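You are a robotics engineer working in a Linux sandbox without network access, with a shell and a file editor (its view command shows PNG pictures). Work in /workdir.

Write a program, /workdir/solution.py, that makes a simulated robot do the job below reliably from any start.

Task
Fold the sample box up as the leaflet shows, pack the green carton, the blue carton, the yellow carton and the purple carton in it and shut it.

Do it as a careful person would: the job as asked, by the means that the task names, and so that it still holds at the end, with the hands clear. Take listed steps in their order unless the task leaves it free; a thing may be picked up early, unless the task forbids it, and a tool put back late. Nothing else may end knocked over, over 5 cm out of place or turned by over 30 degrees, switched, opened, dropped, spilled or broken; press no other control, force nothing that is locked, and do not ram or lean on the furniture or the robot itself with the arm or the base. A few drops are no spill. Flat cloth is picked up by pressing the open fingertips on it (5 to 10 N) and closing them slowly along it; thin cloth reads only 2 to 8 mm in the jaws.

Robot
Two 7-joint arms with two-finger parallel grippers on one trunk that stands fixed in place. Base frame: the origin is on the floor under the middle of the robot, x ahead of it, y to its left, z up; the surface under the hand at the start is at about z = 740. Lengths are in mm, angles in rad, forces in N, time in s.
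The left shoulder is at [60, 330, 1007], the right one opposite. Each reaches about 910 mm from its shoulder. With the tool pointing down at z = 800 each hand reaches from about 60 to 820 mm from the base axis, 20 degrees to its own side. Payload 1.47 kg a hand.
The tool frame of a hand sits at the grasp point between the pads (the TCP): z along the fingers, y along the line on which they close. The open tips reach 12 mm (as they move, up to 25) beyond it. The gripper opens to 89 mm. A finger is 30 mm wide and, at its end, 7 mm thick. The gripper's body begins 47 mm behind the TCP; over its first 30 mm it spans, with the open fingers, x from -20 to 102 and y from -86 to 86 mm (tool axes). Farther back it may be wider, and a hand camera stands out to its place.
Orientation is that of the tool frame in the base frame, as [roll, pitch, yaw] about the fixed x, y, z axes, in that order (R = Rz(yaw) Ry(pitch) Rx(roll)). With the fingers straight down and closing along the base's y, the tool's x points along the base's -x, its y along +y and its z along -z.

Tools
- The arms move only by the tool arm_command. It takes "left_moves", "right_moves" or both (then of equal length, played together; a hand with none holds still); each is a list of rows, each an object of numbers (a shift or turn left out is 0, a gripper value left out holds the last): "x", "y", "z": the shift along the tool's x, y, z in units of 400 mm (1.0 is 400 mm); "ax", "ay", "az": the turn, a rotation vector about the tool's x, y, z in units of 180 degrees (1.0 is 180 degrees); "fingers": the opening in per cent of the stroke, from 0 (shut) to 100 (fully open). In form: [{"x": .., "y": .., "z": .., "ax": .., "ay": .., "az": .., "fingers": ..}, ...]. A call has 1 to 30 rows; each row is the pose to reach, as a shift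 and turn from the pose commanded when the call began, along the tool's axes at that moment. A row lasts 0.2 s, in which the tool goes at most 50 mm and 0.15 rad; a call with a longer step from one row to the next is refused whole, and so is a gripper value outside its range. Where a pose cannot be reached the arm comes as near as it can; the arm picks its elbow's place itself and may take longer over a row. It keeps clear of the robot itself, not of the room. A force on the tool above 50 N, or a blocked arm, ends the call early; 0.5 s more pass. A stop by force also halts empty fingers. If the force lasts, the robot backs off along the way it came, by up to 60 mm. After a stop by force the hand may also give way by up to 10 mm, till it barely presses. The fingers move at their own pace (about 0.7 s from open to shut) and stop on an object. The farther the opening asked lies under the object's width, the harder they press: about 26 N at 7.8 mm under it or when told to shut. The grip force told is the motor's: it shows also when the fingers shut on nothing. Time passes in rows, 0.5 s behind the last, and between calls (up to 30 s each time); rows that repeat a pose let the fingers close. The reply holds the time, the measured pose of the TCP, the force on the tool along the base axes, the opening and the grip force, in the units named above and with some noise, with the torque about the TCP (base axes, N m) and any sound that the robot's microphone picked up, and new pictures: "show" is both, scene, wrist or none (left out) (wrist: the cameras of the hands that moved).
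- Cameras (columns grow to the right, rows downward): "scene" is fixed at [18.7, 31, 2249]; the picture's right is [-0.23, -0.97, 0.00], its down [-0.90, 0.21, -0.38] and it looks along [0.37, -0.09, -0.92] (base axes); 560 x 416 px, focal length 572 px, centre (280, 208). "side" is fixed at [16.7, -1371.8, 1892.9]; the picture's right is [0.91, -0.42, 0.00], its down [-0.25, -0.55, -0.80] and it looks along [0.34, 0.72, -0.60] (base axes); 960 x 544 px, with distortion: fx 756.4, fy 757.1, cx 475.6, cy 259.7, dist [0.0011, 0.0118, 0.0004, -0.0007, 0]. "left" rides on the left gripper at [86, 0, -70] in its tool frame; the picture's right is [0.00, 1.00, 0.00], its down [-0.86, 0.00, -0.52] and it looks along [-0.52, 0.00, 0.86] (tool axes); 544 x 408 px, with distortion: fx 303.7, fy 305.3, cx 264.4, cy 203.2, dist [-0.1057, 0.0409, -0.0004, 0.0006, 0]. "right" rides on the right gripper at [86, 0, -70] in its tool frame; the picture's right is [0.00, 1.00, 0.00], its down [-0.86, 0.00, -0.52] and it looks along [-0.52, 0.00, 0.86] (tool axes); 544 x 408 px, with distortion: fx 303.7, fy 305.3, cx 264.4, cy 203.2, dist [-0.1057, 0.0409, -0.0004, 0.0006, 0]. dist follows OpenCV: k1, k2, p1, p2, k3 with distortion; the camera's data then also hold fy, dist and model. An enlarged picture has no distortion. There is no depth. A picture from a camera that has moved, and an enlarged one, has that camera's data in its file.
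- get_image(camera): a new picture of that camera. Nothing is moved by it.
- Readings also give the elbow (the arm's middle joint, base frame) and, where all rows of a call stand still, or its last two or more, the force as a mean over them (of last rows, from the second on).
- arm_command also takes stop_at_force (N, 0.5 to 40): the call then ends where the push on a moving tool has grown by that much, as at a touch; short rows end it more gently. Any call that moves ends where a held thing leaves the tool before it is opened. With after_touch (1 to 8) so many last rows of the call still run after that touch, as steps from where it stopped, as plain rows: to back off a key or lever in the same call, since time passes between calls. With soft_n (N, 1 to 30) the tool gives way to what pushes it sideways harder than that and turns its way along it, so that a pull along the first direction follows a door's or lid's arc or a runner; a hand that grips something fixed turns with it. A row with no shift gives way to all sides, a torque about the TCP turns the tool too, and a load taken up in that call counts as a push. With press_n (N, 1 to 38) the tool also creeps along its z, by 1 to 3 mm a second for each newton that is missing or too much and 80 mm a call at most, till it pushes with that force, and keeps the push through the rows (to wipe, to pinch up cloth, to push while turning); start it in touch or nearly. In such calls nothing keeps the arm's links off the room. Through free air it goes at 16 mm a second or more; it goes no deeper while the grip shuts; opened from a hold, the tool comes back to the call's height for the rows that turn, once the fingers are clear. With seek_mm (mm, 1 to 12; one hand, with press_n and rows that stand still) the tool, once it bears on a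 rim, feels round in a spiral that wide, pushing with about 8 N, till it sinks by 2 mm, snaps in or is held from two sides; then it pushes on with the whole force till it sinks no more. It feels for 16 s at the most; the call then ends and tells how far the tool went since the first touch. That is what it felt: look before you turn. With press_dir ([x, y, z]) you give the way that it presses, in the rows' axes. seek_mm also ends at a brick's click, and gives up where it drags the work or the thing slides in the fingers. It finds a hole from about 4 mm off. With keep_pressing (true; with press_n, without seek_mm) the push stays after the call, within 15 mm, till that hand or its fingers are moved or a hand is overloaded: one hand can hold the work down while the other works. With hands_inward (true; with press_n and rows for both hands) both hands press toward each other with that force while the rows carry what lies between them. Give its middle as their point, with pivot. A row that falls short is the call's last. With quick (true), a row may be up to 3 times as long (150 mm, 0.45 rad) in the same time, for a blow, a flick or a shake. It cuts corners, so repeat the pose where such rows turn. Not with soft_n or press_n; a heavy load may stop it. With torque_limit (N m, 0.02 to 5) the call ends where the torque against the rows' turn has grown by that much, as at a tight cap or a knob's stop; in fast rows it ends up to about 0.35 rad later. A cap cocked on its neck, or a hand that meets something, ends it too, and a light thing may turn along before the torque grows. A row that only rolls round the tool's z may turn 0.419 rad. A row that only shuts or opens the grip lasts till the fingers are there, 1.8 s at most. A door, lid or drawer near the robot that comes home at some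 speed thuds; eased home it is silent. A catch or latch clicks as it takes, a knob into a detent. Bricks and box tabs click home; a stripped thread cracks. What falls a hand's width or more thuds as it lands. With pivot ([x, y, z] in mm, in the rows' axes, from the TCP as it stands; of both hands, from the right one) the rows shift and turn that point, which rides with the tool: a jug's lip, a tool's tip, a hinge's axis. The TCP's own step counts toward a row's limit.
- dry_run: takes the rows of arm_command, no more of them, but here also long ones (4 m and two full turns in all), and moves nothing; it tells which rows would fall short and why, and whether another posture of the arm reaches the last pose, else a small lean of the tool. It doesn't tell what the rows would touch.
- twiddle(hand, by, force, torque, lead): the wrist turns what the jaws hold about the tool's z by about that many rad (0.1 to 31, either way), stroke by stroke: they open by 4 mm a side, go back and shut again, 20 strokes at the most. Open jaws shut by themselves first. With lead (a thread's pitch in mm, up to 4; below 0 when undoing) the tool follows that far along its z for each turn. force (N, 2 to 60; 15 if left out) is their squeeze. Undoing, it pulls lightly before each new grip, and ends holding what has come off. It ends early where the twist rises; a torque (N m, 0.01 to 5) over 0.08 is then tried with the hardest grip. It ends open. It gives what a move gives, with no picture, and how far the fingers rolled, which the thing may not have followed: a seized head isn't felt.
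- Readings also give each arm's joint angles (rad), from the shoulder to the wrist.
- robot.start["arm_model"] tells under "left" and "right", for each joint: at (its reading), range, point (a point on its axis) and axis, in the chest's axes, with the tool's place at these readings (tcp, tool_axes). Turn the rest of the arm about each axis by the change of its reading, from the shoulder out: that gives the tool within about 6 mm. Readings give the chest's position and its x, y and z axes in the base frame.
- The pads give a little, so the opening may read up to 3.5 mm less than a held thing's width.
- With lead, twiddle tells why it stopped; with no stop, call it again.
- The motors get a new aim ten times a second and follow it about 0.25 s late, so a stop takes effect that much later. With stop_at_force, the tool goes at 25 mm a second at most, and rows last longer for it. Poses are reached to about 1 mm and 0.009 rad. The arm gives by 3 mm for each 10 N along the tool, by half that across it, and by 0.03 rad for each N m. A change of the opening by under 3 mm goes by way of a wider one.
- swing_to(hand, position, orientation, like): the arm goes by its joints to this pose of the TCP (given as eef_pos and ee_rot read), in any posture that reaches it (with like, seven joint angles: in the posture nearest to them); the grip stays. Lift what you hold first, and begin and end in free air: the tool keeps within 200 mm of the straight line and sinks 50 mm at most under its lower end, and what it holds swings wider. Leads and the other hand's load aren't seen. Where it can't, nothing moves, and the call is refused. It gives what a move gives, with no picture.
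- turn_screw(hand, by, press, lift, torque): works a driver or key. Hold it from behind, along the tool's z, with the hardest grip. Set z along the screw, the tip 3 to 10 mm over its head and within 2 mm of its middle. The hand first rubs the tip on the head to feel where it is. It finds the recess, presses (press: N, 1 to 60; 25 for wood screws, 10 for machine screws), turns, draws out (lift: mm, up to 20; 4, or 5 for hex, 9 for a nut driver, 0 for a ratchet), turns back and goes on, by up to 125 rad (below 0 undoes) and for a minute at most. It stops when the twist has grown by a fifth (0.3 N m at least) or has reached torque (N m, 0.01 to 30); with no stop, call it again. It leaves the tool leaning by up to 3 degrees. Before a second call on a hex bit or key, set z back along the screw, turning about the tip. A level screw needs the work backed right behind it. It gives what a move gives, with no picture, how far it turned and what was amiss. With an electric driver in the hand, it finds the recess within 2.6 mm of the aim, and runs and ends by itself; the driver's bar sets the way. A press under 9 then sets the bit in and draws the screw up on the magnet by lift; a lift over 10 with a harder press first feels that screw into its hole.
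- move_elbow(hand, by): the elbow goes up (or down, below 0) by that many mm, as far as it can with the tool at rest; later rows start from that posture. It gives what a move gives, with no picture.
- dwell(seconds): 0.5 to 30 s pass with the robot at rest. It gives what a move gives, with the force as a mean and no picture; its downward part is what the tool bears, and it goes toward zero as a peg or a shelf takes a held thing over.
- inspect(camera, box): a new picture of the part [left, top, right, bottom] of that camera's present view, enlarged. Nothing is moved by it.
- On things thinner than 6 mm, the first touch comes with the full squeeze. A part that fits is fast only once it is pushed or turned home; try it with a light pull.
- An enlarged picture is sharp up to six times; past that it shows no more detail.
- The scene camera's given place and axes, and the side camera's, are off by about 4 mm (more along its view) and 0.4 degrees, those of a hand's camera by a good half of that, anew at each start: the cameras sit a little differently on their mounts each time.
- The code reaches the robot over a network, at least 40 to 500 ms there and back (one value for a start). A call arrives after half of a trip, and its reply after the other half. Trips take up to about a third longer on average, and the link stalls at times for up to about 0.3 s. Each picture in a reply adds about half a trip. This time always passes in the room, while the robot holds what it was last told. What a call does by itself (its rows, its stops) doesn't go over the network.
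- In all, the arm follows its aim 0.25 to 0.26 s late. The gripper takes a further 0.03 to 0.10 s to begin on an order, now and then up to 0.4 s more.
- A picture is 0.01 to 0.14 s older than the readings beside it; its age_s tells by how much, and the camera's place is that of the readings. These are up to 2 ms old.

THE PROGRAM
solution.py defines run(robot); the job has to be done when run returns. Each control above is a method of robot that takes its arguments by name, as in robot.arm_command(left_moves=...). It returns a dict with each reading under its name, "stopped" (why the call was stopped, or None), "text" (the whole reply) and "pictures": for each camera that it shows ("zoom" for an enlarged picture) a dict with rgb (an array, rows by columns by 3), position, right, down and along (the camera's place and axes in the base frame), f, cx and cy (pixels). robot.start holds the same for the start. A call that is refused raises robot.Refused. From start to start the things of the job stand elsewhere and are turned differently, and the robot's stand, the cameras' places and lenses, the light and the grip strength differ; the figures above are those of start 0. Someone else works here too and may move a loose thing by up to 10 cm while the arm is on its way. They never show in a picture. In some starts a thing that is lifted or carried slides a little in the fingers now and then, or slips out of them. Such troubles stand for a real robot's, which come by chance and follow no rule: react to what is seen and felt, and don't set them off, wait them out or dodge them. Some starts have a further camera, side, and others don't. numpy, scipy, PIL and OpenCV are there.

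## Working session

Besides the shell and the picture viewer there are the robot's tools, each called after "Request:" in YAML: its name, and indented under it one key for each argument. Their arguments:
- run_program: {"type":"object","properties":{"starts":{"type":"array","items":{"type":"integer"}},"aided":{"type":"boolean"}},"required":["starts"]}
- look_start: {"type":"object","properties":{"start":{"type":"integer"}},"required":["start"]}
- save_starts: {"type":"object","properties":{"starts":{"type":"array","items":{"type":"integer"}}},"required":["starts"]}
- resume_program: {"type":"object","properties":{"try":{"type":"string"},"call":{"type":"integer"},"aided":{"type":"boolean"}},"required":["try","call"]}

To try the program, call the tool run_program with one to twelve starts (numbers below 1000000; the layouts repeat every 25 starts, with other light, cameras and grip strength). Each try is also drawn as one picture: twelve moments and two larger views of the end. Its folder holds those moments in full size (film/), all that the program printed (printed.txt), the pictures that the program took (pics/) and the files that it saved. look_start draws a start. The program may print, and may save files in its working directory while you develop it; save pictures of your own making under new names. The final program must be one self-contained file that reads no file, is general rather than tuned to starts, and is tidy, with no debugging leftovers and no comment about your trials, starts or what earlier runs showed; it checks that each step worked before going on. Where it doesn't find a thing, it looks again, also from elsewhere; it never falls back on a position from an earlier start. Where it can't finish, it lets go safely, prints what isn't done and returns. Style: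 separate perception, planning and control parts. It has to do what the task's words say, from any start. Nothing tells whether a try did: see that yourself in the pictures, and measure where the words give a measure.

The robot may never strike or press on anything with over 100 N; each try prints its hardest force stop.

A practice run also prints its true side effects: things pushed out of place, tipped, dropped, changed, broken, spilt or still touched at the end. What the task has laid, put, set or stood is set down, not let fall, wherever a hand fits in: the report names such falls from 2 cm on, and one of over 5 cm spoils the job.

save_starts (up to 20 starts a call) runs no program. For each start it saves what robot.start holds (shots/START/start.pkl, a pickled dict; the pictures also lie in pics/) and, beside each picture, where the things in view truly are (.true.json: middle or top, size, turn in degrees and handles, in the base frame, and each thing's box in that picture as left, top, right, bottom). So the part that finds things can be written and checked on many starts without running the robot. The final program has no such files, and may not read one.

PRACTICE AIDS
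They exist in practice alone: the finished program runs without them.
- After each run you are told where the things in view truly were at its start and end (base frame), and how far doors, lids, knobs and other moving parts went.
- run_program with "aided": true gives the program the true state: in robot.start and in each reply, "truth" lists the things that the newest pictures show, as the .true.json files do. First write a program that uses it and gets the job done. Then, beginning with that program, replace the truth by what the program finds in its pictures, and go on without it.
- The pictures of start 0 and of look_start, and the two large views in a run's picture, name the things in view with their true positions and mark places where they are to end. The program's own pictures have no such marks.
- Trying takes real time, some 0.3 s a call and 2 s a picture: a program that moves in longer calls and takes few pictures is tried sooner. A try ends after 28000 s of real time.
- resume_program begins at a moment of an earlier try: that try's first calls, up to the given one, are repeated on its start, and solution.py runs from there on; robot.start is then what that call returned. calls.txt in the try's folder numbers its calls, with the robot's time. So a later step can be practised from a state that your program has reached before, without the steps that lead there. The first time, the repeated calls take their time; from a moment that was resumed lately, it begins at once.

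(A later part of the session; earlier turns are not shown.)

Request:
run_program:
  starts: [17,22,3,14,15,13,23,34,43,49,30,44]
  aided: true

```text
start 17: the program ran to its end; ended at 1001 s after 475 calls; force stops 0; side effects: none; picture: runs/056_start17/film.png
truly, at the start (base frame, mm): sample box middle [469.0, -56.0, 742.0], turned -154.0 degrees; green carton middle [437.0, 207.0, 750.0], turned 157.0 degrees; sample box inside top [469.0, -58.0, 743.0], turned -154.0 degrees; blue carton middle [610.0, 133.0, 750.0], turned -146.0 degrees; yellow carton middle [620.0, -317.0, 750.0], turned -130.0 degrees; purple carton middle [656.0, 7.0, 750.0], turned 36.0 degrees; sample box right back ear middle [391.0, -179.0, 742.0], turned to 0.0 degrees (shut 90.0, open 0.0); sample box right lid wing middle [432.0, -242.0, 742.0], turned to 0.0 degrees (shut 90.0, open 0.0); sample box left front ear middle [546.0, 67.0, 742.0], turned to -0.0 degrees (shut 90.0, open 0.0); sample box back wall middle [503.0, -125.0, 742.0], turned to -0.0 degrees (shut 90.0, open 0.0); sample box right side middle [357.0, -111.0, 742.0], turned to -0.0 degrees (shut 90.0, open 0.0); sample box lid middle [534.0, -189.0, 742.0], turned to 0.0 degrees (shut 90.0, open 0.0); sample box lid flap middle [564.0, -250.0, 742.0], turned to -0.0 degrees (shut 90.0, open 0.0); sample box right front ear middle [323.0, -42.0, 742.0], turned to -0.0 degrees (shut 90.0, open 0.0); sample box left side middle [580.0, -2.0, 742.0], turned to -0.0 degrees (shut 90.0, open 0.0); sample box front wall middle [435.0, 12.0, 742.0], turned to -0.0 degrees (shut 90.0, open 0.0)
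truly, at the end (base frame, mm): sample box middle [332.0, -49.0, 741.0], turned -44.0 degrees; green carton middle [322.0, 11.0, 753.0], turned 44.0 degrees; sample box inside top [333.0, -48.0, 743.0], turned -44.0 degrees; blue carton middle [288.0, -12.0, 753.0], turned -137.0 degrees; yellow carton middle [387.0, -62.0, 753.0], turned -136.0 degrees; purple carton middle [705.0, 70.0, 750.0], turned -1.0 degrees; sample box lid flap middle [454.0, 78.0, 836.0], turned to 45.6 degrees (shut 90.0, open 0.0); sample box right side middle [409.0, -122.0, 759.0], turned to 90.7 degrees (shut 90.0, open 0.0); sample box right front ear middle [355.0, -148.0, 759.0], turned to 89.4 degrees (shut 90.0, open 0.0); sample box left lid wing middle [348.0, 112.0, 798.0], turned to 99.0 degrees (shut 90.0, open 0.0); black plug middle [464.0, -582.0, 746.0], turned 177.0 degrees; sample box right back ear middle [433.0, -68.0, 759.0], turned to 90.1 degrees (shut 90.0, open 0.0); sample box lid middle [425.0, 48.0, 788.0], turned to 22.5 degrees (shut 90.0, open 0.0); green plug middle [427.0, -582.0, 746.0], turned 177.0 degrees; sample box right lid wing middle [492.0, -26.0, 798.0], turned to 100.0 degrees (shut 90.0, open 0.0); yellow plug middle [538.0, -606.0, 746.0], turned 177.0 degrees
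truly, parts that move: sample box right back ear turns from 90 (shut) to 0 (open) degrees: 0 at the start, -76.2 to 170.8 on the way, 90.1 at the end; sample box right lid wing turns from 90 (shut) to 0 (open) degrees: 0 at the start, 0 to 169.5 on the way, 100 at the end; sample box left front ear turns from 90 (shut) to 0 (open) degrees: -0 at the start, -76 to 171.4 on the way, 89.4 at the end; sample box back wall turns from 90 (shut) to 0 (open) degrees: -0 at the start, -0 to 73.8 on the way, 19.6 at the end; sample box right side turns from 90 (shut) to 0 (open) degrees: -0 at the start, -0.1 to 159.6 on the way, 90.7 at the end; sample box lid turns from 90 (shut) to 0 (open) degrees: 0 at the start, -0.1 to 61.9 on the way, 22.5 at the end; sample box lid flap turns from 90 (shut) to 0 (open) degrees: -0 at the start, -10.1 to 87.7 on the way, 45.6 at the end; sample box right front ear turns from 90 (shut) to 0 (open) degrees: -0 at the start, -76.2 to 171.1 on the way, 89.4 at the end
 setback the box is not where it was
retry pack purple 1 t 705.7
 setback the box is not where it was
retry pack purple 2 t 768.9
 setback the box is not where it was
retry pack purple 3 t 865.6
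 setback the box is not where it was
retry pack purple 4 t 933.1
 setback the box is not where it was
Could not pack the purple carton: the box is not where it was.
Not done: pack the purple carton; shut the lid.

start 22: the program ran to its end; ended at 904 s after 450 calls; force stops 0; side effects: none; picture: runs/056_start22/film.png
truly, at the start (base frame, mm): sample box middle [421.0, 94.0, 742.0], turned -75.0 degrees; green carton middle [387.0, 315.0, 750.0], turned 5.0 degrees; sample box inside top [423.0, 94.0, 743.0], turned -75.0 degrees; blue carton middle [470.0, 280.0, 750.0], turned 55.0 degrees; yellow carton middle [484.0, -247.0, 750.0], turned 114.0 degrees; purple carton middle [696.0, -115.0, 750.0], turned -73.0 degrees; sample box right side middle [455.0, -26.0, 742.0], turned to -0.0 degrees (shut 90.0, open 0.0); sample box right front ear middle [380.0, -46.0, 742.0], turned to -0.0 degrees (shut 90.0, open 0.0); sample box right back ear middle [528.0, -5.0, 742.0], turned to 0.0 degrees (shut 90.0, open 0.0); sample box right lid wing middle [597.0, 23.0, 742.0], turned to 0.0 degrees (shut 90.0, open 0.0); sample box front wall middle [347.0, 73.0, 742.0], turned to -0.0 degrees (shut 90.0, open 0.0); sample box back wall middle [495.0, 114.0, 742.0], turned to -0.0 degrees (shut 90.0, open 0.0); sample box wall top middle [327.0, 68.0, 742.0], turned to 0.0 degrees (shut 90.0, open 0.0); sample box inner wall middle [308.0, 62.0, 742.0], turned to 0.0 degrees (shut 90.0, open 0.0); sample box lid middle [564.0, 133.0, 742.0], turned to 0.0 degrees (shut 90.0, open 0.0); sample box left back ear middle [462.0, 233.0, 742.0], turned to 0.0 degrees (shut 90.0, open 0.0)
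truly, at the end (base frame, mm): sample box middle [343.0, 23.0, 741.0], turned -130.0 degrees; green carton middle [399.0, 35.0, 753.0], turned -37.0 degrees; sample box inside top [344.0, 22.0, 743.0], turned -130.0 degrees; blue carton middle [361.0, 62.0, 753.0], turned -37.0 degrees; yellow carton middle [336.0, -42.0, 753.0], turned -40.0 degrees; purple carton middle [698.0, -110.0, 750.0], turned 180.0 degrees; black plug middle [464.0, -482.0, 746.0], turned 177.0 degrees; green plug middle [427.0, -482.0, 746.0], turned 177.0 degrees; blue plug middle [501.0, -494.0, 746.0], turned 177.0 degrees; sample box lid flap middle [477.0, -91.0, 834.0], turned to 47.3 degrees (shut 90.0, open 0.0); sample box right lid wing middle [376.0, -136.0, 797.0], turned to 99.8 degrees (shut 90.0, open 0.0); yellow plug middle [538.0, -506.0, 746.0], turned 177.0 degrees; red plug middle [390.0, -506.0, 746.0], turned 177.0 degrees; white plug middle [353.0, -494.0, 746.0], turned 177.0 degrees; sample box left side middle [411.0, 104.0, 759.0], turned to 90.4 degrees (shut 90.0, open 0.0); sample box left front ear middle [355.0, 124.0, 759.0], turned to 89.4 degrees (shut 90.0, open 0.0)
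truly, parts that move: sample box right side turns from 90 (shut) to 0 (open) degrees: -0 at the start, -0.1 to 159.8 on the way, 90.7 at the end; sample box right front ear turns from 90 (shut) to 0 (open) degrees: -0 at the start, -77 to 172 on the way, 89.4 at the end; sample box right back ear turns from 90 (shut) to 0 (open) degrees: 0 at the start, -77 to 171.9 on the way, 81 at the end; sample box right lid wing turns from 90 (shut) to 0 (open) degrees: 0 at the start, 0 to 169.5 on the way, 99.8 at the end; sample box front wall turns from 90 (shut) to 0 (open) degrees: -0 at the start, -0 to 91.9 on the way, 89.1 at the end; sample box back wall turns from 90 (shut) to 0 (open) degrees: -0 at the start, -0 to 75.3 on the way, 17.1 at the end; sample box wall top turns from 90 (shut) to 0 (open) degrees: 0 at the start, -0.1 to 98.5 on the way, 85.7 at the end; sample box inner wall turns from 90 (shut) to 0 (open) degrees: 0 at the start, -0.4 to 111.3 on the way, 93.1 at the end
 setback the box is not where it was
retry pack purple 1 t 652.1
 setback the box is not where it was
retry pack purple 2 t 712.4
 setback the box is not where it was
retry pack purple 3 t 777.5
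 setback the box is not where it was
retry pack purple 4 t 837.9
 setback the box is not where it was
Could not pack the purple carton: the box is not where it was.
Not done: pack the purple carton; shut the lid.

start 3: the program ran to its end; ended at 641 s after 289 calls; force stops 0; side effects: none; picture: runs/056_start3/film.png
truly, at the start (base frame, mm): sample box middle [452.0, 17.0, 742.0], turned -110.0 degrees; green carton middle [474.0, 304.0, 750.0], turned -178.0 degrees; sample box inside top [454.0, 16.0, 743.0], turned -110.0 degrees; blue carton middle [613.0, 238.0, 750.0], turned -61.0 degrees; yellow carton middle [584.0, -167.0, 753.0], turned -137.0 degrees; purple carton middle [642.0, -291.0, 750.0], turned -169.0 degrees; sample box right back ear middle [481.0, -125.0, 742.0], turned to 0.0 degrees (shut 90.0, open 0.0); sample box right side middle [409.0, -100.0, 742.0], turned to -0.0 degrees (shut 90.0, open 0.0); sample box right lid wing middle [554.0, -142.0, 741.0], turned to -0.1 degrees (shut 90.0, open 0.0); sample box right front ear middle [337.0, -73.0, 742.0], turned to -0.0 degrees (shut 90.0, open 0.0); sample box back wall middle [524.0, -10.0, 742.0], turned to -0.0 degrees (shut 90.0, open 0.0); sample box lid middle [591.0, -34.0, 742.0], turned to -0.0 degrees (shut 90.0, open 0.0); sample box front wall middle [380.0, 43.0, 742.0], turned to 0.0 degrees (shut 90.0, open 0.0); sample box wall top middle [361.0, 51.0, 742.0], turned to 0.0 degrees (shut 90.0, open 0.0); sample box left front ear middle [423.0, 160.0, 742.0], turned to 0.0 degrees (shut 90.0, open 0.0); sample box inner wall middle [341.0, 58.0, 742.0], turned to 0.0 degrees (shut 90.0, open 0.0)
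truly, at the end (base frame, mm): sample box middle [399.0, -20.0, 741.0], turned -93.0 degrees; green carton middle [428.0, 25.0, 753.0], turned 177.0 degrees; sample box inside top [401.0, -20.0, 743.0], turned -93.0 degrees; blue carton middle [380.0, 27.0, 753.0], turned 177.0 degrees; yellow carton middle [424.0, -69.0, 753.0], turned 177.0 degrees; purple carton middle [377.0, -68.0, 753.0], turned 177.0 degrees; black plug middle [464.0, -482.0, 746.0], turned 177.0 degrees; blue plug middle [501.0, -494.0, 746.0], turned 177.0 degrees; green plug middle [427.0, -482.0, 746.0], turned 177.0 degrees; yellow plug middle [538.0, -506.0, 746.0], turned 177.0 degrees; red plug middle [390.0, -506.0, 746.0], turned 177.0 degrees; sample box right back ear middle [450.0, -109.0, 759.0], turned to 90.3 degrees (shut 90.0, open 0.0); sample box right lid wing middle [398.0, -120.0, 764.0], turned to 100.5 degrees (shut 90.0, open 0.0); sample box right side middle [393.0, -126.0, 759.0], turned to 90.3 degrees (shut 90.0, open 0.0); white plug middle [353.0, -494.0, 746.0], turned 177.0 degrees; sample box left side middle [405.0, 87.0, 759.0], turned to 90.0 degrees (shut 90.0, open 0.0)
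truly, parts that move: sample box right back ear turns from 90 (shut) to 0 (open) degrees: 0 at the start, -75.9 to 171.5 on the way, 90.3 at the end; sample box right side turns from 90 (shut) to 0 (open) degrees: -0 at the start, -0.1 to 159.5 on the way, 90.3 at the end; sample box right lid wing turns from 90 (shut) to 0 (open) degrees: -0.1 at the start, -0.1 to 170.5 on the way, 100.5 at the end; sample box right front ear turns from 90 (shut) to 0 (open) degrees: -0 at the start, -76 to 171.4 on the way, 89.4 at the end; sample box back wall turns from 90 (shut) to 0 (open) degrees: -0 at the start, -0 to 90.7 on the way, 86.4 at the end; sample box lid turns from 90 (shut) to 0 (open) degrees: -0 at the start, -0.2 to 93.8 on the way, 93.8 at the end; sample box front wall turns from 90 (shut) to 0 (open) degrees: 0 at the start, 0 to 91.9 on the way, 89.1 at the end; sample box wall top turns from 90 (shut) to 0 (open) degrees: 0 at the start, 0 to 98.5 on the way, 91.8 at the end
The box is folded, packed and shut.

start 14: the program ran to its end; ended at 778 s after 346 calls; force stops 1, the hardest at 60 N; side effects: none; picture: runs/056_start14/film.png
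truly, at the start (base frame, mm): sample box middle [503.0, 1.0, 742.0], turned 17.0 degrees; green carton middle [297.0, 118.0, 750.0], turned -18.0 degrees; sample box inside top [502.0, 3.0, 743.0], turned 17.0 degrees; blue carton middle [359.0, 295.0, 750.0], turned -152.0 degrees; yellow carton middle [551.0, -182.0, 750.0], turned -78.0 degrees; purple carton middle [383.0, -237.0, 750.0], turned -25.0 degrees; sample box lid flap middle [439.0, 207.0, 742.0], turned to -0.0 degrees (shut 90.0, open 0.0); sample box lid middle [459.0, 143.0, 742.0], turned to 0.0 degrees (shut 90.0, open 0.0); sample box right lid wing middle [568.0, 179.0, 742.0], turned to 0.0 degrees (shut 90.0, open 0.0); sample box back wall middle [480.0, 75.0, 742.0], turned to -0.0 degrees (shut 90.0, open 0.0); sample box right back ear middle [599.0, 110.0, 742.0], turned to 0.0 degrees (shut 90.0, open 0.0); sample box left lid wing middle [349.0, 111.0, 742.0], turned to 0.0 degrees (shut 90.0, open 0.0); sample box left back ear middle [362.0, 37.0, 742.0], turned to 0.0 degrees (shut 90.0, open 0.0); sample box right side middle [622.0, 38.0, 742.0], turned to -0.0 degrees (shut 90.0, open 0.0); sample box left front ear middle [407.0, -109.0, 742.0], turned to -0.0 degrees (shut 90.0, open 0.0); sample box inner wall middle [538.0, -111.0, 742.0], turned to 0.0 degrees (shut 90.0, open 0.0)
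truly, at the end (base frame, mm): sample box middle [361.0, -16.0, 741.0], turned -94.0 degrees; green carton middle [388.0, 29.0, 753.0], turned 176.0 degrees; sample box inside top [362.0, -16.0, 743.0], turned -94.0 degrees; blue carton middle [343.0, 34.0, 753.0], turned 176.0 degrees; yellow carton middle [385.0, -63.0, 753.0], turned 176.0 degrees; purple carton middle [338.0, -60.0, 753.0], turned 176.0 degrees; blue plug middle [451.0, -444.0, 746.0], turned 177.0 degrees; yellow plug middle [488.0, -456.0, 746.0], turned 177.0 degrees; black plug middle [414.0, -432.0, 746.0], turned 177.0 degrees; green plug middle [377.0, -432.0, 746.0], turned 177.0 degrees; red plug middle [340.0, -456.0, 746.0], turned 177.0 degrees; white plug middle [303.0, -444.0, 746.0], turned 177.0 degrees; sample box right back ear middle [410.0, -106.0, 758.0], turned to 90.4 degrees (shut 90.0, open 0.0); sample box right lid wing middle [358.0, -115.0, 765.0], turned to 101.6 degrees (shut 90.0, open 0.0); sample box right side middle [353.0, -122.0, 759.0], turned to 91.0 degrees (shut 90.0, open 0.0); sample box left side middle [368.0, 90.0, 759.0], turned to 90.2 degrees (shut 90.0, open 0.0)
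truly, parts that move: sample box lid flap turns from 90 (shut) to 0 (open) degrees: -0 at the start, -9.4 to 116.1 on the way, 85.6 at the end; sample box lid turns from 90 (shut) to 0 (open) degrees: 0 at the start, -0.2 to 93.1 on the way, 93.1 at the end; sample box right lid wing turns from 90 (shut) to 0 (open) degrees: 0 at the start, 0 to 172 on the way, 101.6 at the end; sample box back wall turns from 90 (shut) to 0 (open) degrees: -0 at the start, -0 to 90.7 on the way, 86.3 at the end; sample box right back ear turns from 90 (shut) to 0 (open) degrees: 0 at the start, -77.4 to 169.6 on the way, 90.4 at the end; sample box left lid wing turns from 90 (shut) to 0 (open) degrees: 0 at the start, 0 to 172 on the way, 101.6 at the end; sample box left back ear turns from 90 (shut) to 0 (open) degrees: 0 at the start, -74.7 to 171.3 on the way, 89.4 at the end; sample box right side turns from 90 (shut) to 0 (open) degrees: -0 at the start, -0 to 160 on the way, 91 at the end
 setback stopped in row 2 (right hand): the force on the tool passed its limit at 60 N (the readings are from after the stop); the commanded pose is now the measured one
retry fold_front  1 t 373.2
The box is folded, packed and shut.

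start 15: the program ran to its end; ended at 692 s after 307 calls; force stops 0; side effects: none; picture: runs/056_start15/film.png
truly, at the start (base frame, mm): sample box middle [600.0, -101.0, 742.0], turned -136.0 degrees; green carton middle [594.0, 247.0, 750.0], turned 14.0 degrees; sample box inside top [601.0, -102.0, 743.0], turned -136.0 degrees; blue carton middle [502.0, 130.0, 750.0], turned -5.0 degrees; yellow carton middle [457.0, -274.0, 750.0], turned -105.0 degrees; purple carton middle [789.0, -338.0, 750.0], turned 101.0 degrees; sample box right front ear middle [458.0, -132.0, 742.0], turned to -0.0 degrees (shut 90.0, open 0.0); sample box right side middle [511.0, -188.0, 742.0], turned to -0.0 degrees (shut 90.0, open 0.0); sample box right back ear middle [564.0, -242.0, 742.0], turned to 0.0 degrees (shut 90.0, open 0.0); sample box right lid wing middle [623.0, -289.0, 742.0], turned to 0.0 degrees (shut 90.0, open 0.0); sample box inner wall middle [518.0, -17.0, 742.0], turned to 0.0 degrees (shut 90.0, open 0.0); sample box front wall middle [547.0, -46.0, 742.0], turned to -0.0 degrees (shut 90.0, open 0.0); sample box wall top middle [532.0, -31.0, 742.0], turned to 0.0 degrees (shut 90.0, open 0.0); sample box back wall middle [654.0, -156.0, 742.0], turned to -0.0 degrees (shut 90.0, open 0.0); sample box left front ear middle [635.0, 40.0, 742.0], turned to -0.0 degrees (shut 90.0, open 0.0)
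truly, at the end (base frame, mm): sample box middle [477.0, -23.0, 741.0], turned -93.0 degrees; green carton middle [508.0, 22.0, 753.0], turned -4.0 degrees; sample box inside top [479.0, -23.0, 743.0], turned -93.0 degrees; blue carton middle [462.0, 24.0, 753.0], turned 177.0 degrees; yellow carton middle [501.0, -74.0, 753.0], turned 177.0 degrees; purple carton middle [455.0, -70.0, 753.0], turned -3.0 degrees; sample box right side middle [471.0, -130.0, 759.0], turned to 90.2 degrees (shut 90.0, open 0.0); sample box right lid wing middle [477.0, -123.0, 764.0], turned to 101.6 degrees (shut 90.0, open 0.0); sample box right back ear middle [528.0, -113.0, 759.0], turned to 90.6 degrees (shut 90.0, open 0.0); sample box right front ear middle [417.0, -105.0, 759.0], turned to 89.4 degrees (shut 90.0, open 0.0); sample box left side middle [484.0, 83.0, 759.0], turned to 90.1 degrees (shut 90.0, open 0.0); sample box left lid wing middle [488.0, 76.0, 764.0], turned to 100.7 degrees (shut 90.0, open 0.0); green plug middle [527.0, -582.0, 746.0], turned 177.0 degrees; sample box left front ear middle [427.0, 65.0, 759.0], turned to 89.4 degrees (shut 90.0, open 0.0); sample box left back ear middle [538.0, 60.0, 759.0], turned to 89.2 degrees (shut 90.0, open 0.0); black plug middle [564.0, -582.0, 746.0], turned 177.0 degrees
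truly, parts that move: sample box right front ear turns from 90 (shut) to 0 (open) degrees: -0 at the start, -74.5 to 172 on the way, 89.4 at the end; sample box right side turns from 90 (shut) to 0 (open) degrees: -0 at the start, -0.1 to 159 on the way, 90.2 at the end; sample box right back ear turns from 90 (shut) to 0 (open) degrees: 0 at the start, -74.4 to 171.9 on the way, 90.6 at the end; sample box right lid wing turns from 90 (shut) to 0 (open) degrees: 0 at the start, 0 to 172 on the way, 101.6 at the end; sample box inner wall turns from 90 (shut) to 0 (open) degrees: 0 at the start, -0.2 to 110.7 on the way, 91.4 at the end; sample box front wall turns from 90 (shut) to 0 (open) degrees: -0 at the start, -0 to 92 on the way, 89.1 at the end; sample box wall top turns from 90 (shut) to 0 (open) degrees: 0 at the start, -0.4 to 98.5 on the way, 87.4 at the end; sample box back wall turns from 90 (shut) to 0 (open) degrees: -0 at the start, -0 to 90.8 on the way, 86.5 at the end
retry fold_back  1 t 329.4
The box is folded, packed and shut.

start 13: the program ran to its end; ended at 860 s after 333 calls; force stops 0; side effects: none; picture: runs/056_start13/film.png
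truly, at the start (base frame, mm): sample box middle [554.0, 138.0, 742.0], turned 168.0 degrees; green carton middle [495.0, 354.0, 750.0], turned 74.0 degrees; sample box inside top [554.0, 136.0, 743.0], turned 168.0 degrees; blue carton middle [394.0, 305.0, 750.0], turned -140.0 degrees; yellow carton middle [467.0, -247.0, 750.0], turned 56.0 degrees; purple carton middle [345.0, -44.0, 750.0], turned 29.0 degrees; sample box lid flap middle [509.0, -73.0, 742.0], turned to -0.0 degrees (shut 90.0, open 0.0); sample box right front ear middle [449.0, 239.0, 742.0], turned to -0.0 degrees (shut 90.0, open 0.0); sample box right side middle [433.0, 164.0, 742.0], turned to -0.0 degrees (shut 90.0, open 0.0); sample box lid middle [523.0, -7.0, 742.0], turned to 0.0 degrees (shut 90.0, open 0.0); sample box left lid wing middle [634.0, -34.0, 742.0], turned to 0.0 degrees (shut 90.0, open 0.0); sample box right back ear middle [417.0, 90.0, 742.0], turned to 0.0 degrees (shut 90.0, open 0.0); sample box right lid wing middle [410.0, 15.0, 742.0], turned to 0.0 degrees (shut 90.0, open 0.0); sample box back wall middle [538.0, 63.0, 742.0], turned to -0.0 degrees (shut 90.0, open 0.0); sample box front wall middle [570.0, 213.0, 742.0], turned to -0.0 degrees (shut 90.0, open 0.0); sample box wall top middle [575.0, 233.0, 742.0], turned to 0.0 degrees (shut 90.0, open 0.0)
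truly, at the end (base frame, mm): sample box middle [399.0, -21.0, 741.0], turned -92.0 degrees; green carton middle [431.0, 26.0, 753.0], turned -2.0 degrees; sample box inside top [401.0, -21.0, 743.0], turned -92.0 degrees; blue carton middle [380.0, 27.0, 753.0], turned 178.0 degrees; yellow carton middle [421.0, -66.0, 753.0], turned -2.0 degrees; purple carton middle [379.0, -68.0, 753.0], turned -2.0 degrees; black plug middle [464.0, -482.0, 746.0], turned 177.0 degrees; green plug middle [427.0, -482.0, 746.0], turned 177.0 degrees; blue plug middle [501.0, -494.0, 746.0], turned 177.0 degrees; yellow plug middle [538.0, -506.0, 746.0], turned 177.0 degrees; red plug middle [390.0, -506.0, 746.0], turned 177.0 degrees; sample box right lid wing middle [400.0, -120.0, 765.0], turned to 100.9 degrees (shut 90.0, open 0.0); sample box right side middle [395.0, -126.0, 759.0], turned to 91.8 degrees (shut 90.0, open 0.0); sample box right back ear middle [451.0, -109.0, 758.0], turned to 92.0 degrees (shut 90.0, open 0.0); white plug middle [353.0, -494.0, 746.0], turned 177.0 degrees; sample box left side middle [404.0, 86.0, 759.0], turned to 90.3 degrees (shut 90.0, open 0.0)
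truly, parts that move: sample box lid flap turns from 90 (shut) to 0 (open) degrees: -0 at the start, -10.5 to 113.5 on the way, 85.8 at the end; sample box right front ear turns from 90 (shut) to 0 (open) degrees: -0 at the start, -77.5 to 171.1 on the way, 89.4 at the end; sample box right side turns from 90 (shut) to 0 (open) degrees: -0 at the start, -0.2 to 160 on the way, 91.8 at the end; sample box lid turns from 90 (shut) to 0 (open) degrees: 0 at the start, -0.1 to 92.9 on the way, 92.9 at the end; sample box left lid wing turns from 90 (shut) to 0 (open) degrees: 0 at the start, 0 to 169.1 on the way, 100.1 at the end; sample box right back ear turns from 90 (shut) to 0 (open) degrees: 0 at the start, -77.5 to 171 on the way, 92 at the end; sample box right lid wing turns from 90 (shut) to 0 (open) degrees: 0 at the start, 0 to 170.4 on the way, 100.9 at the end; sample box back wall turns from 90 (shut) to 0 (open) degrees: -0 at the start, -0 to 90.8 on the way, 86.3 at the end
 setback the box is not where it was
retry lay_out  1 t 114.1
The box is folded, packed and shut.

start 23: the program ran to its end; ended at 846 s after 320 calls; force stops 0; side effects: none; picture: runs/056_start23/film.png
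truly, at the start (base frame, mm): sample box middle [597.0, 49.0, 742.0], turned 76.0 degrees; green carton middle [606.0, 242.0, 750.0], turned -95.0 degrees; sample box inside top [596.0, 50.0, 743.0], turned 76.0 degrees; blue carton middle [465.0, 304.0, 750.0], turned -130.0 degrees; yellow carton middle [448.0, -344.0, 750.0], turned -95.0 degrees; purple carton middle [609.0, -181.0, 750.0], turned 75.0 degrees; sample box left back ear middle [494.0, -52.0, 742.0], turned to 0.0 degrees (shut 90.0, open 0.0); sample box left lid wing middle [424.0, -25.0, 742.0], turned to 0.0 degrees (shut 90.0, open 0.0); sample box right lid wing middle [479.0, 197.0, 742.0], turned to 0.0 degrees (shut 90.0, open 0.0); sample box left side middle [567.0, -71.0, 742.0], turned to -0.0 degrees (shut 90.0, open 0.0); sample box lid flap middle [388.0, 102.0, 742.0], turned to -0.0 degrees (shut 90.0, open 0.0); sample box lid middle [454.0, 85.0, 742.0], turned to 0.0 degrees (shut 90.0, open 0.0); sample box right back ear middle [554.0, 188.0, 742.0], turned to 0.0 degrees (shut 90.0, open 0.0); sample box back wall middle [523.0, 68.0, 742.0], turned to -0.0 degrees (shut 90.0, open 0.0); sample box left front ear middle [642.0, -89.0, 742.0], turned to -0.0 degrees (shut 90.0, open 0.0); sample box right side middle [628.0, 170.0, 742.0], turned to -0.0 degrees (shut 90.0, open 0.0)
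truly, at the end (base frame, mm): sample box middle [403.0, -19.0, 741.0], turned -92.0 degrees; green carton middle [430.0, 28.0, 753.0], turned 178.0 degrees; sample box inside top [405.0, -19.0, 743.0], turned -92.0 degrees; blue carton middle [389.0, 29.0, 753.0], turned 178.0 degrees; yellow carton middle [430.0, -67.0, 753.0], turned 177.0 degrees; purple carton middle [383.0, -64.0, 753.0], turned -2.0 degrees; black plug middle [464.0, -532.0, 746.0], turned 177.0 degrees; sample box right lid wing middle [404.0, -119.0, 764.0], turned to 100.3 degrees (shut 90.0, open 0.0); sample box right side middle [399.0, -125.0, 759.0], turned to 90.7 degrees (shut 90.0, open 0.0); green plug middle [427.0, -532.0, 746.0], turned 177.0 degrees; sample box right back ear middle [455.0, -107.0, 758.0], turned to 91.4 degrees (shut 90.0, open 0.0); blue plug middle [501.0, -544.0, 746.0], turned 177.0 degrees; yellow plug middle [538.0, -556.0, 746.0], turned 177.0 degrees; sample box left side middle [408.0, 87.0, 759.0], turned to 91.0 degrees (shut 90.0, open 0.0); sample box left lid wing middle [412.0, 81.0, 764.0], turned to 99.4 degrees (shut 90.0, open 0.0); red plug middle [390.0, -556.0, 746.0], turned 177.0 degrees
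truly, parts that move: sample box left back ear turns from 90 (shut) to 0 (open) degrees: 0 at the start, -76.8 to 170.9 on the way, 89.2 at the end; sample box left lid wing turns from 90 (shut) to 0 (open) degrees: 0 at the start, 0 to 168.1 on the way, 99.4 at the end; sample box right lid wing turns from 90 (shut) to 0 (open) degrees: 0 at the start, 0 to 169.3 on the way, 100.3 at the end; sample box left side turns from 90 (shut) to 0 (open) degrees: -0 at the start, -0 to 159.8 on the way, 91 at the end; sample box lid flap turns from 90 (shut) to 0 (open) degrees: -0 at the start, -9.3 to 117.3 on the way, 85.5 at the end; sample box lid turns from 90 (shut) to 0 (open) degrees: 0 at the start, -0.2 to 93.3 on the way, 93.2 at the end; sample box right back ear turns from 90 (shut) to 0 (open) degrees: 0 at the start, -76.9 to 169.7 on the way, 91.4 at the end; sample box back wall turns from 90 (shut) to 0 (open) degrees: -0 at the start, -0 to 90.8 on the way, 86.3 at the end
The box is folded, packed and shut.

start 34: the program ran to its end; ended at 710 s after 315 calls; force stops 0; side effects: none; picture: runs/056_start34/film.png
truly, at the start (base frame, mm): sample box middle [533.0, -64.0, 742.0], turned -6.0 degrees; green carton middle [462.0, 305.0, 750.0], turned -125.0 degrees; sample box inside top [533.0, -63.0, 743.0], turned -6.0 degrees; blue carton middle [299.0, 86.0, 750.0], turned 61.0 degrees; yellow carton middle [401.0, -208.0, 750.0], turned 83.0 degrees; purple carton middle [510.0, -222.0, 750.0], turned -107.0 degrees; sample box left lid wing middle [436.0, 98.0, 742.0], turned to 0.0 degrees (shut 90.0, open 0.0); sample box left front ear middle [401.0, -127.0, 742.0], turned to -0.0 degrees (shut 90.0, open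 0.0); sample box inner wall middle [519.0, -181.0, 742.0], turned to 0.0 degrees (shut 90.0, open 0.0); sample box wall top middle [522.0, -161.0, 742.0], turned to 0.0 degrees (shut 90.0, open 0.0); sample box front wall middle [524.0, -140.0, 742.0], turned to -0.0 degrees (shut 90.0, open 0.0); sample box lid flap middle [557.0, 150.0, 742.0], turned to -0.0 degrees (shut 90.0, open 0.0); sample box left back ear middle [418.0, 25.0, 742.0], turned to 0.0 degrees (shut 90.0, open 0.0); sample box lid middle [549.0, 83.0, 742.0], turned to 0.0 degrees (shut 90.0, open 0.0); sample box left side middle [409.0, -50.0, 742.0], turned to -0.0 degrees (shut 90.0, open 0.0); sample box back wall middle [541.0, 12.0, 742.0], turned to -0.0 degrees (shut 90.0, open 0.0)
truly, at the end (base frame, mm): sample box middle [365.0, -20.0, 741.0], turned -94.0 degrees; green carton middle [392.0, 25.0, 753.0], turned 176.0 degrees; sample box inside top [367.0, -20.0, 743.0], turned -94.0 degrees; blue carton middle [347.0, 29.0, 753.0], turned -4.0 degrees; yellow carton middle [388.0, -68.0, 753.0], turned -3.0 degrees; purple carton middle [341.0, -66.0, 753.0], turned 177.0 degrees; blue plug middle [451.0, -494.0, 746.0], turned 177.0 degrees; black plug middle [414.0, -482.0, 746.0], turned 177.0 degrees; yellow plug middle [488.0, -506.0, 746.0], turned 177.0 degrees; green plug middle [377.0, -482.0, 746.0], turned 177.0 degrees; sample box right back ear middle [415.0, -110.0, 759.0], turned to 90.1 degrees (shut 90.0, open 0.0); sample box right lid wing middle [363.0, -120.0, 764.0], turned to 98.8 degrees (shut 90.0, open 0.0); sample box right side middle [358.0, -126.0, 759.0], turned to 90.6 degrees (shut 90.0, open 0.0); red plug middle [340.0, -506.0, 746.0], turned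 177.0 degrees; white plug middle [303.0, -494.0, 746.0], turned 177.0 degrees; sample box left side middle [372.0, 86.0, 759.0], turned to 90.8 degrees (shut 90.0, open 0.0)
truly, parts that move: sample box left lid wing turns from 90 (shut) to 0 (open) degrees: 0 at the start, 0 to 170.1 on the way, 100.3 at the end; sample box left front ear turns from 90 (shut) to 0 (open) degrees: -0 at the start, -78.4 to 170.8 on the way, 89.4 at the end; sample box inner wall turns from 90 (shut) to 0 (open) degrees: 0 at the start, 0 to 111.3 on the way, 86.2 at the end; sample box wall top turns from 90 (shut) to 0 (open) degrees: 0 at the start, 0 to 98.5 on the way, 92.6 at the end; sample box front wall turns from 90 (shut) to 0 (open) degrees: -0 at the start, -0.1 to 91.9 on the way, 89.1 at the end; sample box lid flap turns from 90 (shut) to 0 (open) degrees: -0 at the start, -11.8 to 109.3 on the way, 85.2 at the end; sample box left back ear turns from 90 (shut) to 0 (open) degrees: 0 at the start, -78.4 to 170.1 on the way, 89.9 at the end; sample box lid turns from 90 (shut) to 0 (open) degrees: 0 at the start, -0.1 to 93.6 on the way, 93.6 at the end
The box is folded, packed and shut.

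start 43: the program ran to its end; ended at 801 s after 338 calls; force stops 1, the hardest at 50 N; side effects: none; picture: runs/056_start43/film.png
truly, at the start (base frame, mm): sample box middle [596.0, -17.0, 742.0], turned 156.0 degrees; green carton middle [435.0, 176.0, 750.0], turned -142.0 degrees; sample box inside top [596.0, -19.0, 743.0], turned 156.0 degrees; blue carton middle [686.0, 222.0, 750.0], turned -162.0 degrees; yellow carton middle [435.0, -269.0, 750.0], turned 127.0 degrees; purple carton middle [534.0, -332.0, 750.0], turned 180.0 degrees; sample box right front ear middle [515.0, 104.0, 742.0], turned to -0.0 degrees (shut 90.0, open 0.0); sample box lid flap middle [508.0, -214.0, 742.0], turned to -0.0 degrees (shut 90.0, open 0.0); sample box lid middle [535.0, -153.0, 742.0], turned to 0.0 degrees (shut 90.0, open 0.0); sample box right side middle [483.0, 34.0, 742.0], turned to -0.0 degrees (shut 90.0, open 0.0); sample box right lid wing middle [430.0, -108.0, 742.0], turned to 0.0 degrees (shut 90.0, open 0.0); sample box inner wall middle [645.0, 90.0, 742.0], turned to 0.0 degrees (shut 90.0, open 0.0); sample box back wall middle [565.0, -87.0, 742.0], turned to -0.0 degrees (shut 90.0, open 0.0); sample box wall top middle [636.0, 72.0, 742.0], turned to 0.0 degrees (shut 90.0, open 0.0); sample box front wall middle [628.0, 53.0, 742.0], turned to -0.0 degrees (shut 90.0, open 0.0); sample box right back ear middle [452.0, -36.0, 742.0], turned to 0.0 degrees (shut 90.0, open 0.0)
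truly, at the end (base frame, mm): sample box middle [434.0, -18.0, 741.0], turned -94.0 degrees; green carton middle [462.0, 28.0, 753.0], turned 176.0 degrees; sample box inside top [436.0, -18.0, 743.0], turned -94.0 degrees; blue carton middle [420.0, 31.0, 753.0], turned 177.0 degrees; yellow carton middle [454.0, -69.0, 753.0], turned -4.0 degrees; purple carton middle [413.0, -66.0, 753.0], turned 177.0 degrees; sample box right lid wing middle [432.0, -118.0, 766.0], turned to 101.6 degrees (shut 90.0, open 0.0); sample box right side middle [427.0, -124.0, 759.0], turned to 90.1 degrees (shut 90.0, open 0.0); sample box right back ear middle [484.0, -108.0, 759.0], turned to 90.9 degrees (shut 90.0, open 0.0); sample box left side middle [441.0, 88.0, 759.0], turned to 90.2 degrees (shut 90.0, open 0.0); sample box left lid wing middle [446.0, 81.0, 766.0], turned to 100.7 degrees (shut 90.0, open 0.0); sample box right front ear middle [373.0, -99.0, 759.0], turned to 89.4 degrees (shut 90.0, open 0.0); green plug middle [477.0, -582.0, 746.0], turned 177.0 degrees; sample box left back ear middle [496.0, 64.0, 759.0], turned to 89.2 degrees (shut 90.0, open 0.0); sample box left front ear middle [384.0, 70.0, 759.0], turned to 89.4 degrees (shut 90.0, open 0.0); blue plug middle [551.0, -594.0, 746.0], turned 177.0 degrees
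truly, parts that move: sample box right front ear turns from 90 (shut) to 0 (open) degrees: -0 at the start, -75.6 to 170.5 on the way, 89.4 at the end; sample box lid flap turns from 90 (shut) to 0 (open) degrees: -0 at the start, -10.7 to 113.1 on the way, 86.6 at the end; sample box lid turns from 90 (shut) to 0 (open) degrees: 0 at the start, -0.1 to 92.4 on the way, 91.7 at the end; sample box right side turns from 90 (shut) to 0 (open) degrees: -0 at the start, -0 to 159.4 on the way, 90.1 at the end; sample box right lid wing turns from 90 (shut) to 0 (open) degrees: 0 at the start, 0 to 172 on the way, 101.6 at the end; sample box inner wall turns from 90 (shut) to 0 (open) degrees: 0 at the start, 0 to 110.2 on the way, 89.9 at the end; sample box back wall turns from 90 (shut) to 0 (open) degrees: -0 at the start, -0 to 90.8 on the way, 86.2 at the end; sample box wall top turns from 90 (shut) to 0 (open) degrees: 0 at the start, 0 to 98.5 on the way, 88.9 at the end
 setback stopped in row 11 (left hand): the force on the tool passed its limit at 50 N (the readings are from after the stop); the commanded pose is now the measured one
retry fold_side right 1 t 172.2
The box is folded, packed and shut.

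start 49: the program ran to its end; ended at 761 s after 309 calls; force stops 0; side effects: none; picture: runs/056_start49/film.png
truly, at the start (base frame, mm): sample box middle [558.0, -20.0, 742.0], turned -81.0 degrees; green carton middle [674.0, 197.0, 750.0], turned 159.0 degrees; sample box inside top [560.0, -20.0, 743.0], turned -81.0 degrees; blue carton middle [772.0, 156.0, 750.0], turned -33.0 degrees; yellow carton middle [475.0, -242.0, 750.0], turned 95.0 degrees; purple carton middle [620.0, -279.0, 750.0], turned 35.0 degrees; sample box right front ear middle [501.0, -154.0, 742.0], turned to -0.0 degrees (shut 90.0, open 0.0); sample box right side middle [577.0, -143.0, 742.0], turned to -0.0 degrees (shut 90.0, open 0.0); sample box left front ear middle [464.0, 91.0, 742.0], turned to -0.0 degrees (shut 90.0, open 0.0); sample box wall top middle [462.0, -35.0, 742.0], turned to 0.0 degrees (shut 90.0, open 0.0); sample box front wall middle [483.0, -31.0, 742.0], turned to -0.0 degrees (shut 90.0, open 0.0); sample box inner wall middle [442.0, -38.0, 742.0], turned to 0.0 degrees (shut 90.0, open 0.0); sample box right back ear middle [652.0, -131.0, 742.0], turned to 0.0 degrees (shut 90.0, open 0.0); sample box left side middle [540.0, 103.0, 742.0], turned to -0.0 degrees (shut 90.0, open 0.0); sample box back wall middle [634.0, -8.0, 742.0], turned to -0.0 degrees (shut 90.0, open 0.0); sample box left back ear middle [615.0, 114.0, 742.0], turned to 0.0 degrees (shut 90.0, open 0.0)
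truly, at the end (base frame, mm): sample box middle [481.0, -20.0, 741.0], turned -92.0 degrees; green carton middle [507.0, 26.0, 753.0], turned 178.0 degrees; sample box inside top [482.0, -20.0, 743.0], turned -92.0 degrees; blue carton middle [464.0, 28.0, 753.0], turned 178.0 degrees; yellow carton middle [508.0, -68.0, 753.0], turned -1.0 degrees; purple carton middle [462.0, -68.0, 753.0], turned -2.0 degrees; sample box right side middle [477.0, -126.0, 759.0], turned to 90.3 degrees (shut 90.0, open 0.0); sample box right lid wing middle [482.0, -120.0, 764.0], turned to 99.1 degrees (shut 90.0, open 0.0); green plug middle [527.0, -532.0, 746.0], turned 177.0 degrees; sample box right back ear middle [533.0, -108.0, 759.0], turned to 92.0 degrees (shut 90.0, open 0.0); black plug middle [564.0, -532.0, 746.0], turned 177.0 degrees; white plug middle [453.0, -544.0, 746.0], turned 177.0 degrees; sample box right front ear middle [422.0, -103.0, 759.0], turned to 89.4 degrees (shut 90.0, open 0.0); red plug middle [490.0, -556.0, 746.0], turned 177.0 degrees; sample box left side middle [484.0, 86.0, 759.0], turned to 90.3 degrees (shut 90.0, open 0.0); sample box left lid wing middle [489.0, 80.0, 764.0], turned to 99.6 degrees (shut 90.0, open 0.0)
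truly, parts that move: sample box right front ear turns from 90 (shut) to 0 (open) degrees: -0 at the start, -75.5 to 171.2 on the way, 89.4 at the end; sample box right side turns from 90 (shut) to 0 (open) degrees: -0 at the start, -0 to 159.4 on the way, 90.3 at the end; sample box left front ear turns from 90 (shut) to 0 (open) degrees: -0 at the start, -74.9 to 171.6 on the way, 89.4 at the end; sample box wall top turns from 90 (shut) to 0 (open) degrees: 0 at the start, -0.4 to 98.5 on the way, 87.3 at the end; sample box front wall turns from 90 (shut) to 0 (open) degrees: -0 at the start, -0 to 91.9 on the way, 89.1 at the end; sample box inner wall turns from 90 (shut) to 0 (open) degrees: 0 at the start, -0.2 to 111.2 on the way, 91.5 at the end; sample box right back ear turns from 90 (shut) to 0 (open) degrees: 0 at the start, -75.4 to 172 on the way, 92 at the end; sample box left side turns from 90 (shut) to 0 (open) degrees: -0 at the start, -0 to 159.2 on the way, 90.3 at the end
 setback the carton is not in the fingers
retry pack blue 1 t 575.5
The box is folded, packed and shut.

start 30: the program ran to its end; ended at 810 s after 325 calls; force stops 1, the hardest at 50 N; side effects: none; picture: runs/056_start30/film.png
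truly, at the start (base frame, mm): sample box middle [640.0, 69.0, 742.0], turned 125.0 degrees; green carton middle [774.0, 256.0, 750.0], turned -131.0 degrees; sample box inside top [639.0, 68.0, 743.0], turned 125.0 degrees; blue carton middle [490.0, 219.0, 750.0], turned -8.0 degrees; yellow carton middle [615.0, -331.0, 750.0], turned 86.0 degrees; purple carton middle [719.0, -234.0, 750.0], turned 11.0 degrees; sample box lid flap middle [463.0, -54.0, 742.0], turned to -0.0 degrees (shut 90.0, open 0.0); sample box right back ear middle [507.0, 128.0, 742.0], turned to 0.0 degrees (shut 90.0, open 0.0); sample box right lid wing middle [451.0, 78.0, 742.0], turned to 0.0 degrees (shut 90.0, open 0.0); sample box left lid wing middle [582.0, -111.0, 742.0], turned to 0.0 degrees (shut 90.0, open 0.0); sample box right side middle [569.0, 171.0, 742.0], turned to -0.0 degrees (shut 90.0, open 0.0); sample box lid middle [518.0, -15.0, 742.0], turned to 0.0 degrees (shut 90.0, open 0.0); sample box right front ear middle [633.0, 215.0, 742.0], turned to -0.0 degrees (shut 90.0, open 0.0); sample box back wall middle [577.0, 25.0, 742.0], turned to -0.0 degrees (shut 90.0, open 0.0); sample box left back ear middle [648.0, -76.0, 742.0], turned to 0.0 degrees (shut 90.0, open 0.0); white plug middle [453.0, -494.0, 746.0], turned 177.0 degrees
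truly, at the end (base frame, mm): sample box middle [478.0, -20.0, 741.0], turned -94.0 degrees; green carton middle [508.0, 26.0, 753.0], turned 176.0 degrees; sample box inside top [480.0, -20.0, 743.0], turned -94.0 degrees; blue carton middle [462.0, 31.0, 753.0], turned 175.0 degrees; yellow carton middle [502.0, -66.0, 753.0], turned -4.0 degrees; purple carton middle [460.0, -70.0, 753.0], turned -4.0 degrees; green plug middle [527.0, -482.0, 746.0], turned 177.0 degrees; white plug middle [453.0, -494.0, 746.0], turned 177.0 degrees; black plug middle [564.0, -482.0, 746.0], turned 177.0 degrees; red plug middle [490.0, -506.0, 746.0], turned 177.0 degrees; sample box right side middle [470.0, -126.0, 759.0], turned to 90.3 degrees (shut 90.0, open 0.0); sample box right lid wing middle [476.0, -120.0, 763.0], turned to 96.7 degrees (shut 90.0, open 0.0); blue plug middle [601.0, -494.0, 746.0], turned 177.0 degrees; sample box right back ear middle [527.0, -110.0, 759.0], turned to 91.0 degrees (shut 90.0, open 0.0); sample box right front ear middle [416.0, -100.0, 759.0], turned to 89.4 degrees (shut 90.0, open 0.0); yellow plug middle [638.0, -506.0, 746.0], turned 177.0 degrees
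truly, parts that move: sample box lid flap turns from 90 (shut) to 0 (open) degrees: -0 at the start, -7.7 to 112 on the way, 84.3 at the end; sample box right back ear turns from 90 (shut) to 0 (open) degrees: 0 at the start, -77 to 170.4 on the way, 91 at the end; sample box right lid wing turns from 90 (shut) to 0 (open) degrees: 0 at the start, 0 to 163.8 on the way, 96.7 at the end; sample box left lid wing turns from 90 (shut) to 0 (open) degrees: 0 at the start, 0 to 165.6 on the way, 97.9 at the end; sample box right side turns from 90 (shut) to 0 (open) degrees: -0 at the start, -0.1 to 159.9 on the way, 90.3 at the end; sample box lid turns from 90 (shut) to 0 (open) degrees: 0 at the start, -0.2 to 94.8 on the way, 94.8 at the end; sample box right front ear turns from 90 (shut) to 0 (open) degrees: -0 at the start, -77.1 to 172 on the way, 89.4 at the end; sample box back wall turns from 90 (shut) to 0 (open) degrees: -0 at the start, -0 to 90.8 on the way, 86.5 at the end
 setback stopped in row 12 (right hand): the force on the tool passed its limit at 50 N (the readings are from after the stop); the commanded pose is now the measured one
retry lay_out  1 t 100.7
The box is folded, packed and shut.

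start 44: the program ran to its end; ended at 464 s after 187 calls; force stops 1, the hardest at 50 N; side effects: none; picture: runs/056_start44/film.png
truly, at the start (base frame, mm): sample box middle [646.0, 81.0, 742.0], turned 170.0 degrees; green carton middle [508.0, 365.0, 750.0], turned 177.0 degrees; sample box inside top [645.0, 79.0, 743.0], turned 170.0 degrees; blue carton middle [625.0, 368.0, 750.0], turned 72.0 degrees; yellow carton middle [552.0, -177.0, 750.0], turned 107.0 degrees; purple carton middle [657.0, -252.0, 750.0], turned -46.0 degrees; sample box right lid wing middle [507.0, -48.0, 742.0], turned to 0.0 degrees (shut 90.0, open 0.0); sample box right back ear middle [511.0, 27.0, 742.0], turned to 0.0 degrees (shut 90.0, open 0.0); sample box lid flap middle [609.0, -132.0, 742.0], turned to -0.0 degrees (shut 90.0, open 0.0); sample box lid middle [620.0, -65.0, 742.0], turned to 0.0 degrees (shut 90.0, open 0.0); sample box right front ear middle [537.0, 178.0, 742.0], turned to -0.0 degrees (shut 90.0, open 0.0); sample box back wall middle [633.0, 5.0, 742.0], turned to -0.0 degrees (shut 90.0, open 0.0); sample box right side middle [523.0, 102.0, 742.0], turned to -0.0 degrees (shut 90.0, open 0.0); sample box left lid wing middle [733.0, -87.0, 742.0], turned to 0.0 degrees (shut 90.0, open 0.0); sample box inner wall middle [666.0, 197.0, 742.0], turned to 0.0 degrees (shut 90.0, open 0.0); sample box wall top middle [663.0, 177.0, 742.0], turned to 0.0 degrees (shut 90.0, open 0.0)
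truly, at the end (base frame, mm): sample box middle [484.0, -19.0, 741.0], turned -90.0 degrees; green carton middle [508.0, 365.0, 750.0], turned 177.0 degrees; sample box inside top [485.0, -19.0, 743.0], turned -90.0 degrees; blue carton middle [625.0, 368.0, 750.0], turned 72.0 degrees; yellow carton middle [454.0, -177.0, 750.0], turned 90.0 degrees; purple carton middle [657.0, -252.0, 750.0], turned -46.0 degrees; green plug middle [527.0, -432.0, 746.0], turned 177.0 degrees; white plug middle [453.0, -444.0, 746.0], turned 177.0 degrees; black plug middle [564.0, -432.0, 746.0], turned 177.0 degrees; red plug middle [490.0, -456.0, 746.0], turned 177.0 degrees; blue plug middle [601.0, -444.0, 746.0], turned 177.0 degrees; sample box right side middle [484.0, -126.0, 759.0], turned to 90.0 degrees (shut 90.0, open 0.0); yellow plug middle [638.0, -456.0, 746.0], turned 177.0 degrees; sample box right back ear middle [536.0, -106.0, 759.0], turned to 100.4 degrees (shut 90.0, open 0.0); sample box right front ear middle [415.0, -109.0, 759.0], turned to 50.9 degrees (shut 90.0, open 0.0); sample box left side middle [484.0, 87.0, 759.0], turned to 92.6 degrees (shut 90.0, open 0.0)
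truly, parts that move: sample box right lid wing turns from 90 (shut) to 0 (open) degrees: 0 at the start, 0 to 0 on the way, 0 at the end; sample box right back ear turns from 90 (shut) to 0 (open) degrees: 0 at the start, -74.8 to 172 on the way, 100.4 at the end; sample box lid flap turns from 90 (shut) to 0 (open) degrees: -0 at the start, -0 to -0 on the way, -0 at the end; sample box lid turns from 90 (shut) to 0 (open) degrees: 0 at the start, -0.1 to 0.4 on the way, -0 at the end; sample box right front ear turns from 90 (shut) to 0 (open) degrees: -0 at the start, -74.8 to 95.4 on the way, 50.9 at the end; sample box back wall turns from 90 (shut) to 0 (open) degrees: -0 at the start, -0 to 0.3 on the way, 0.1 at the end; sample box right side turns from 90 (shut) to 0 (open) degrees: -0 at the start, -0 to 159.2 on the way, 90 at the end; sample box left lid wing turns from 90 (shut) to 0 (open) degrees: 0 at the start, 0 to 0 on the way, 0 at the end
 setback stopped in row 8 (right hand): the force on the tool passed its limit at 50 N (the readings are from after the stop); the commanded pose is now the measured one
retry fold_ears right 1 t 288.4
retry fold_ears right 2 t 328.9
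 setback a hand did not get where it was sent
retry fold_ears right 3 t 400.5
 setback a hand did not get where it was sent
retry fold_ears right 4 t 429.6
 setback a hand did not get where it was sent
Could not fold the right ears in: a hand did not get where it was sent.
Not done: fold the right ears in; roll the front wall into its slots; fold the back wall up; fold the flap; fold the right wing; fold the left wing; pack the green carton; pack the blue carton; pack the yellow carton; pack the purple carton; shut the lid.
```

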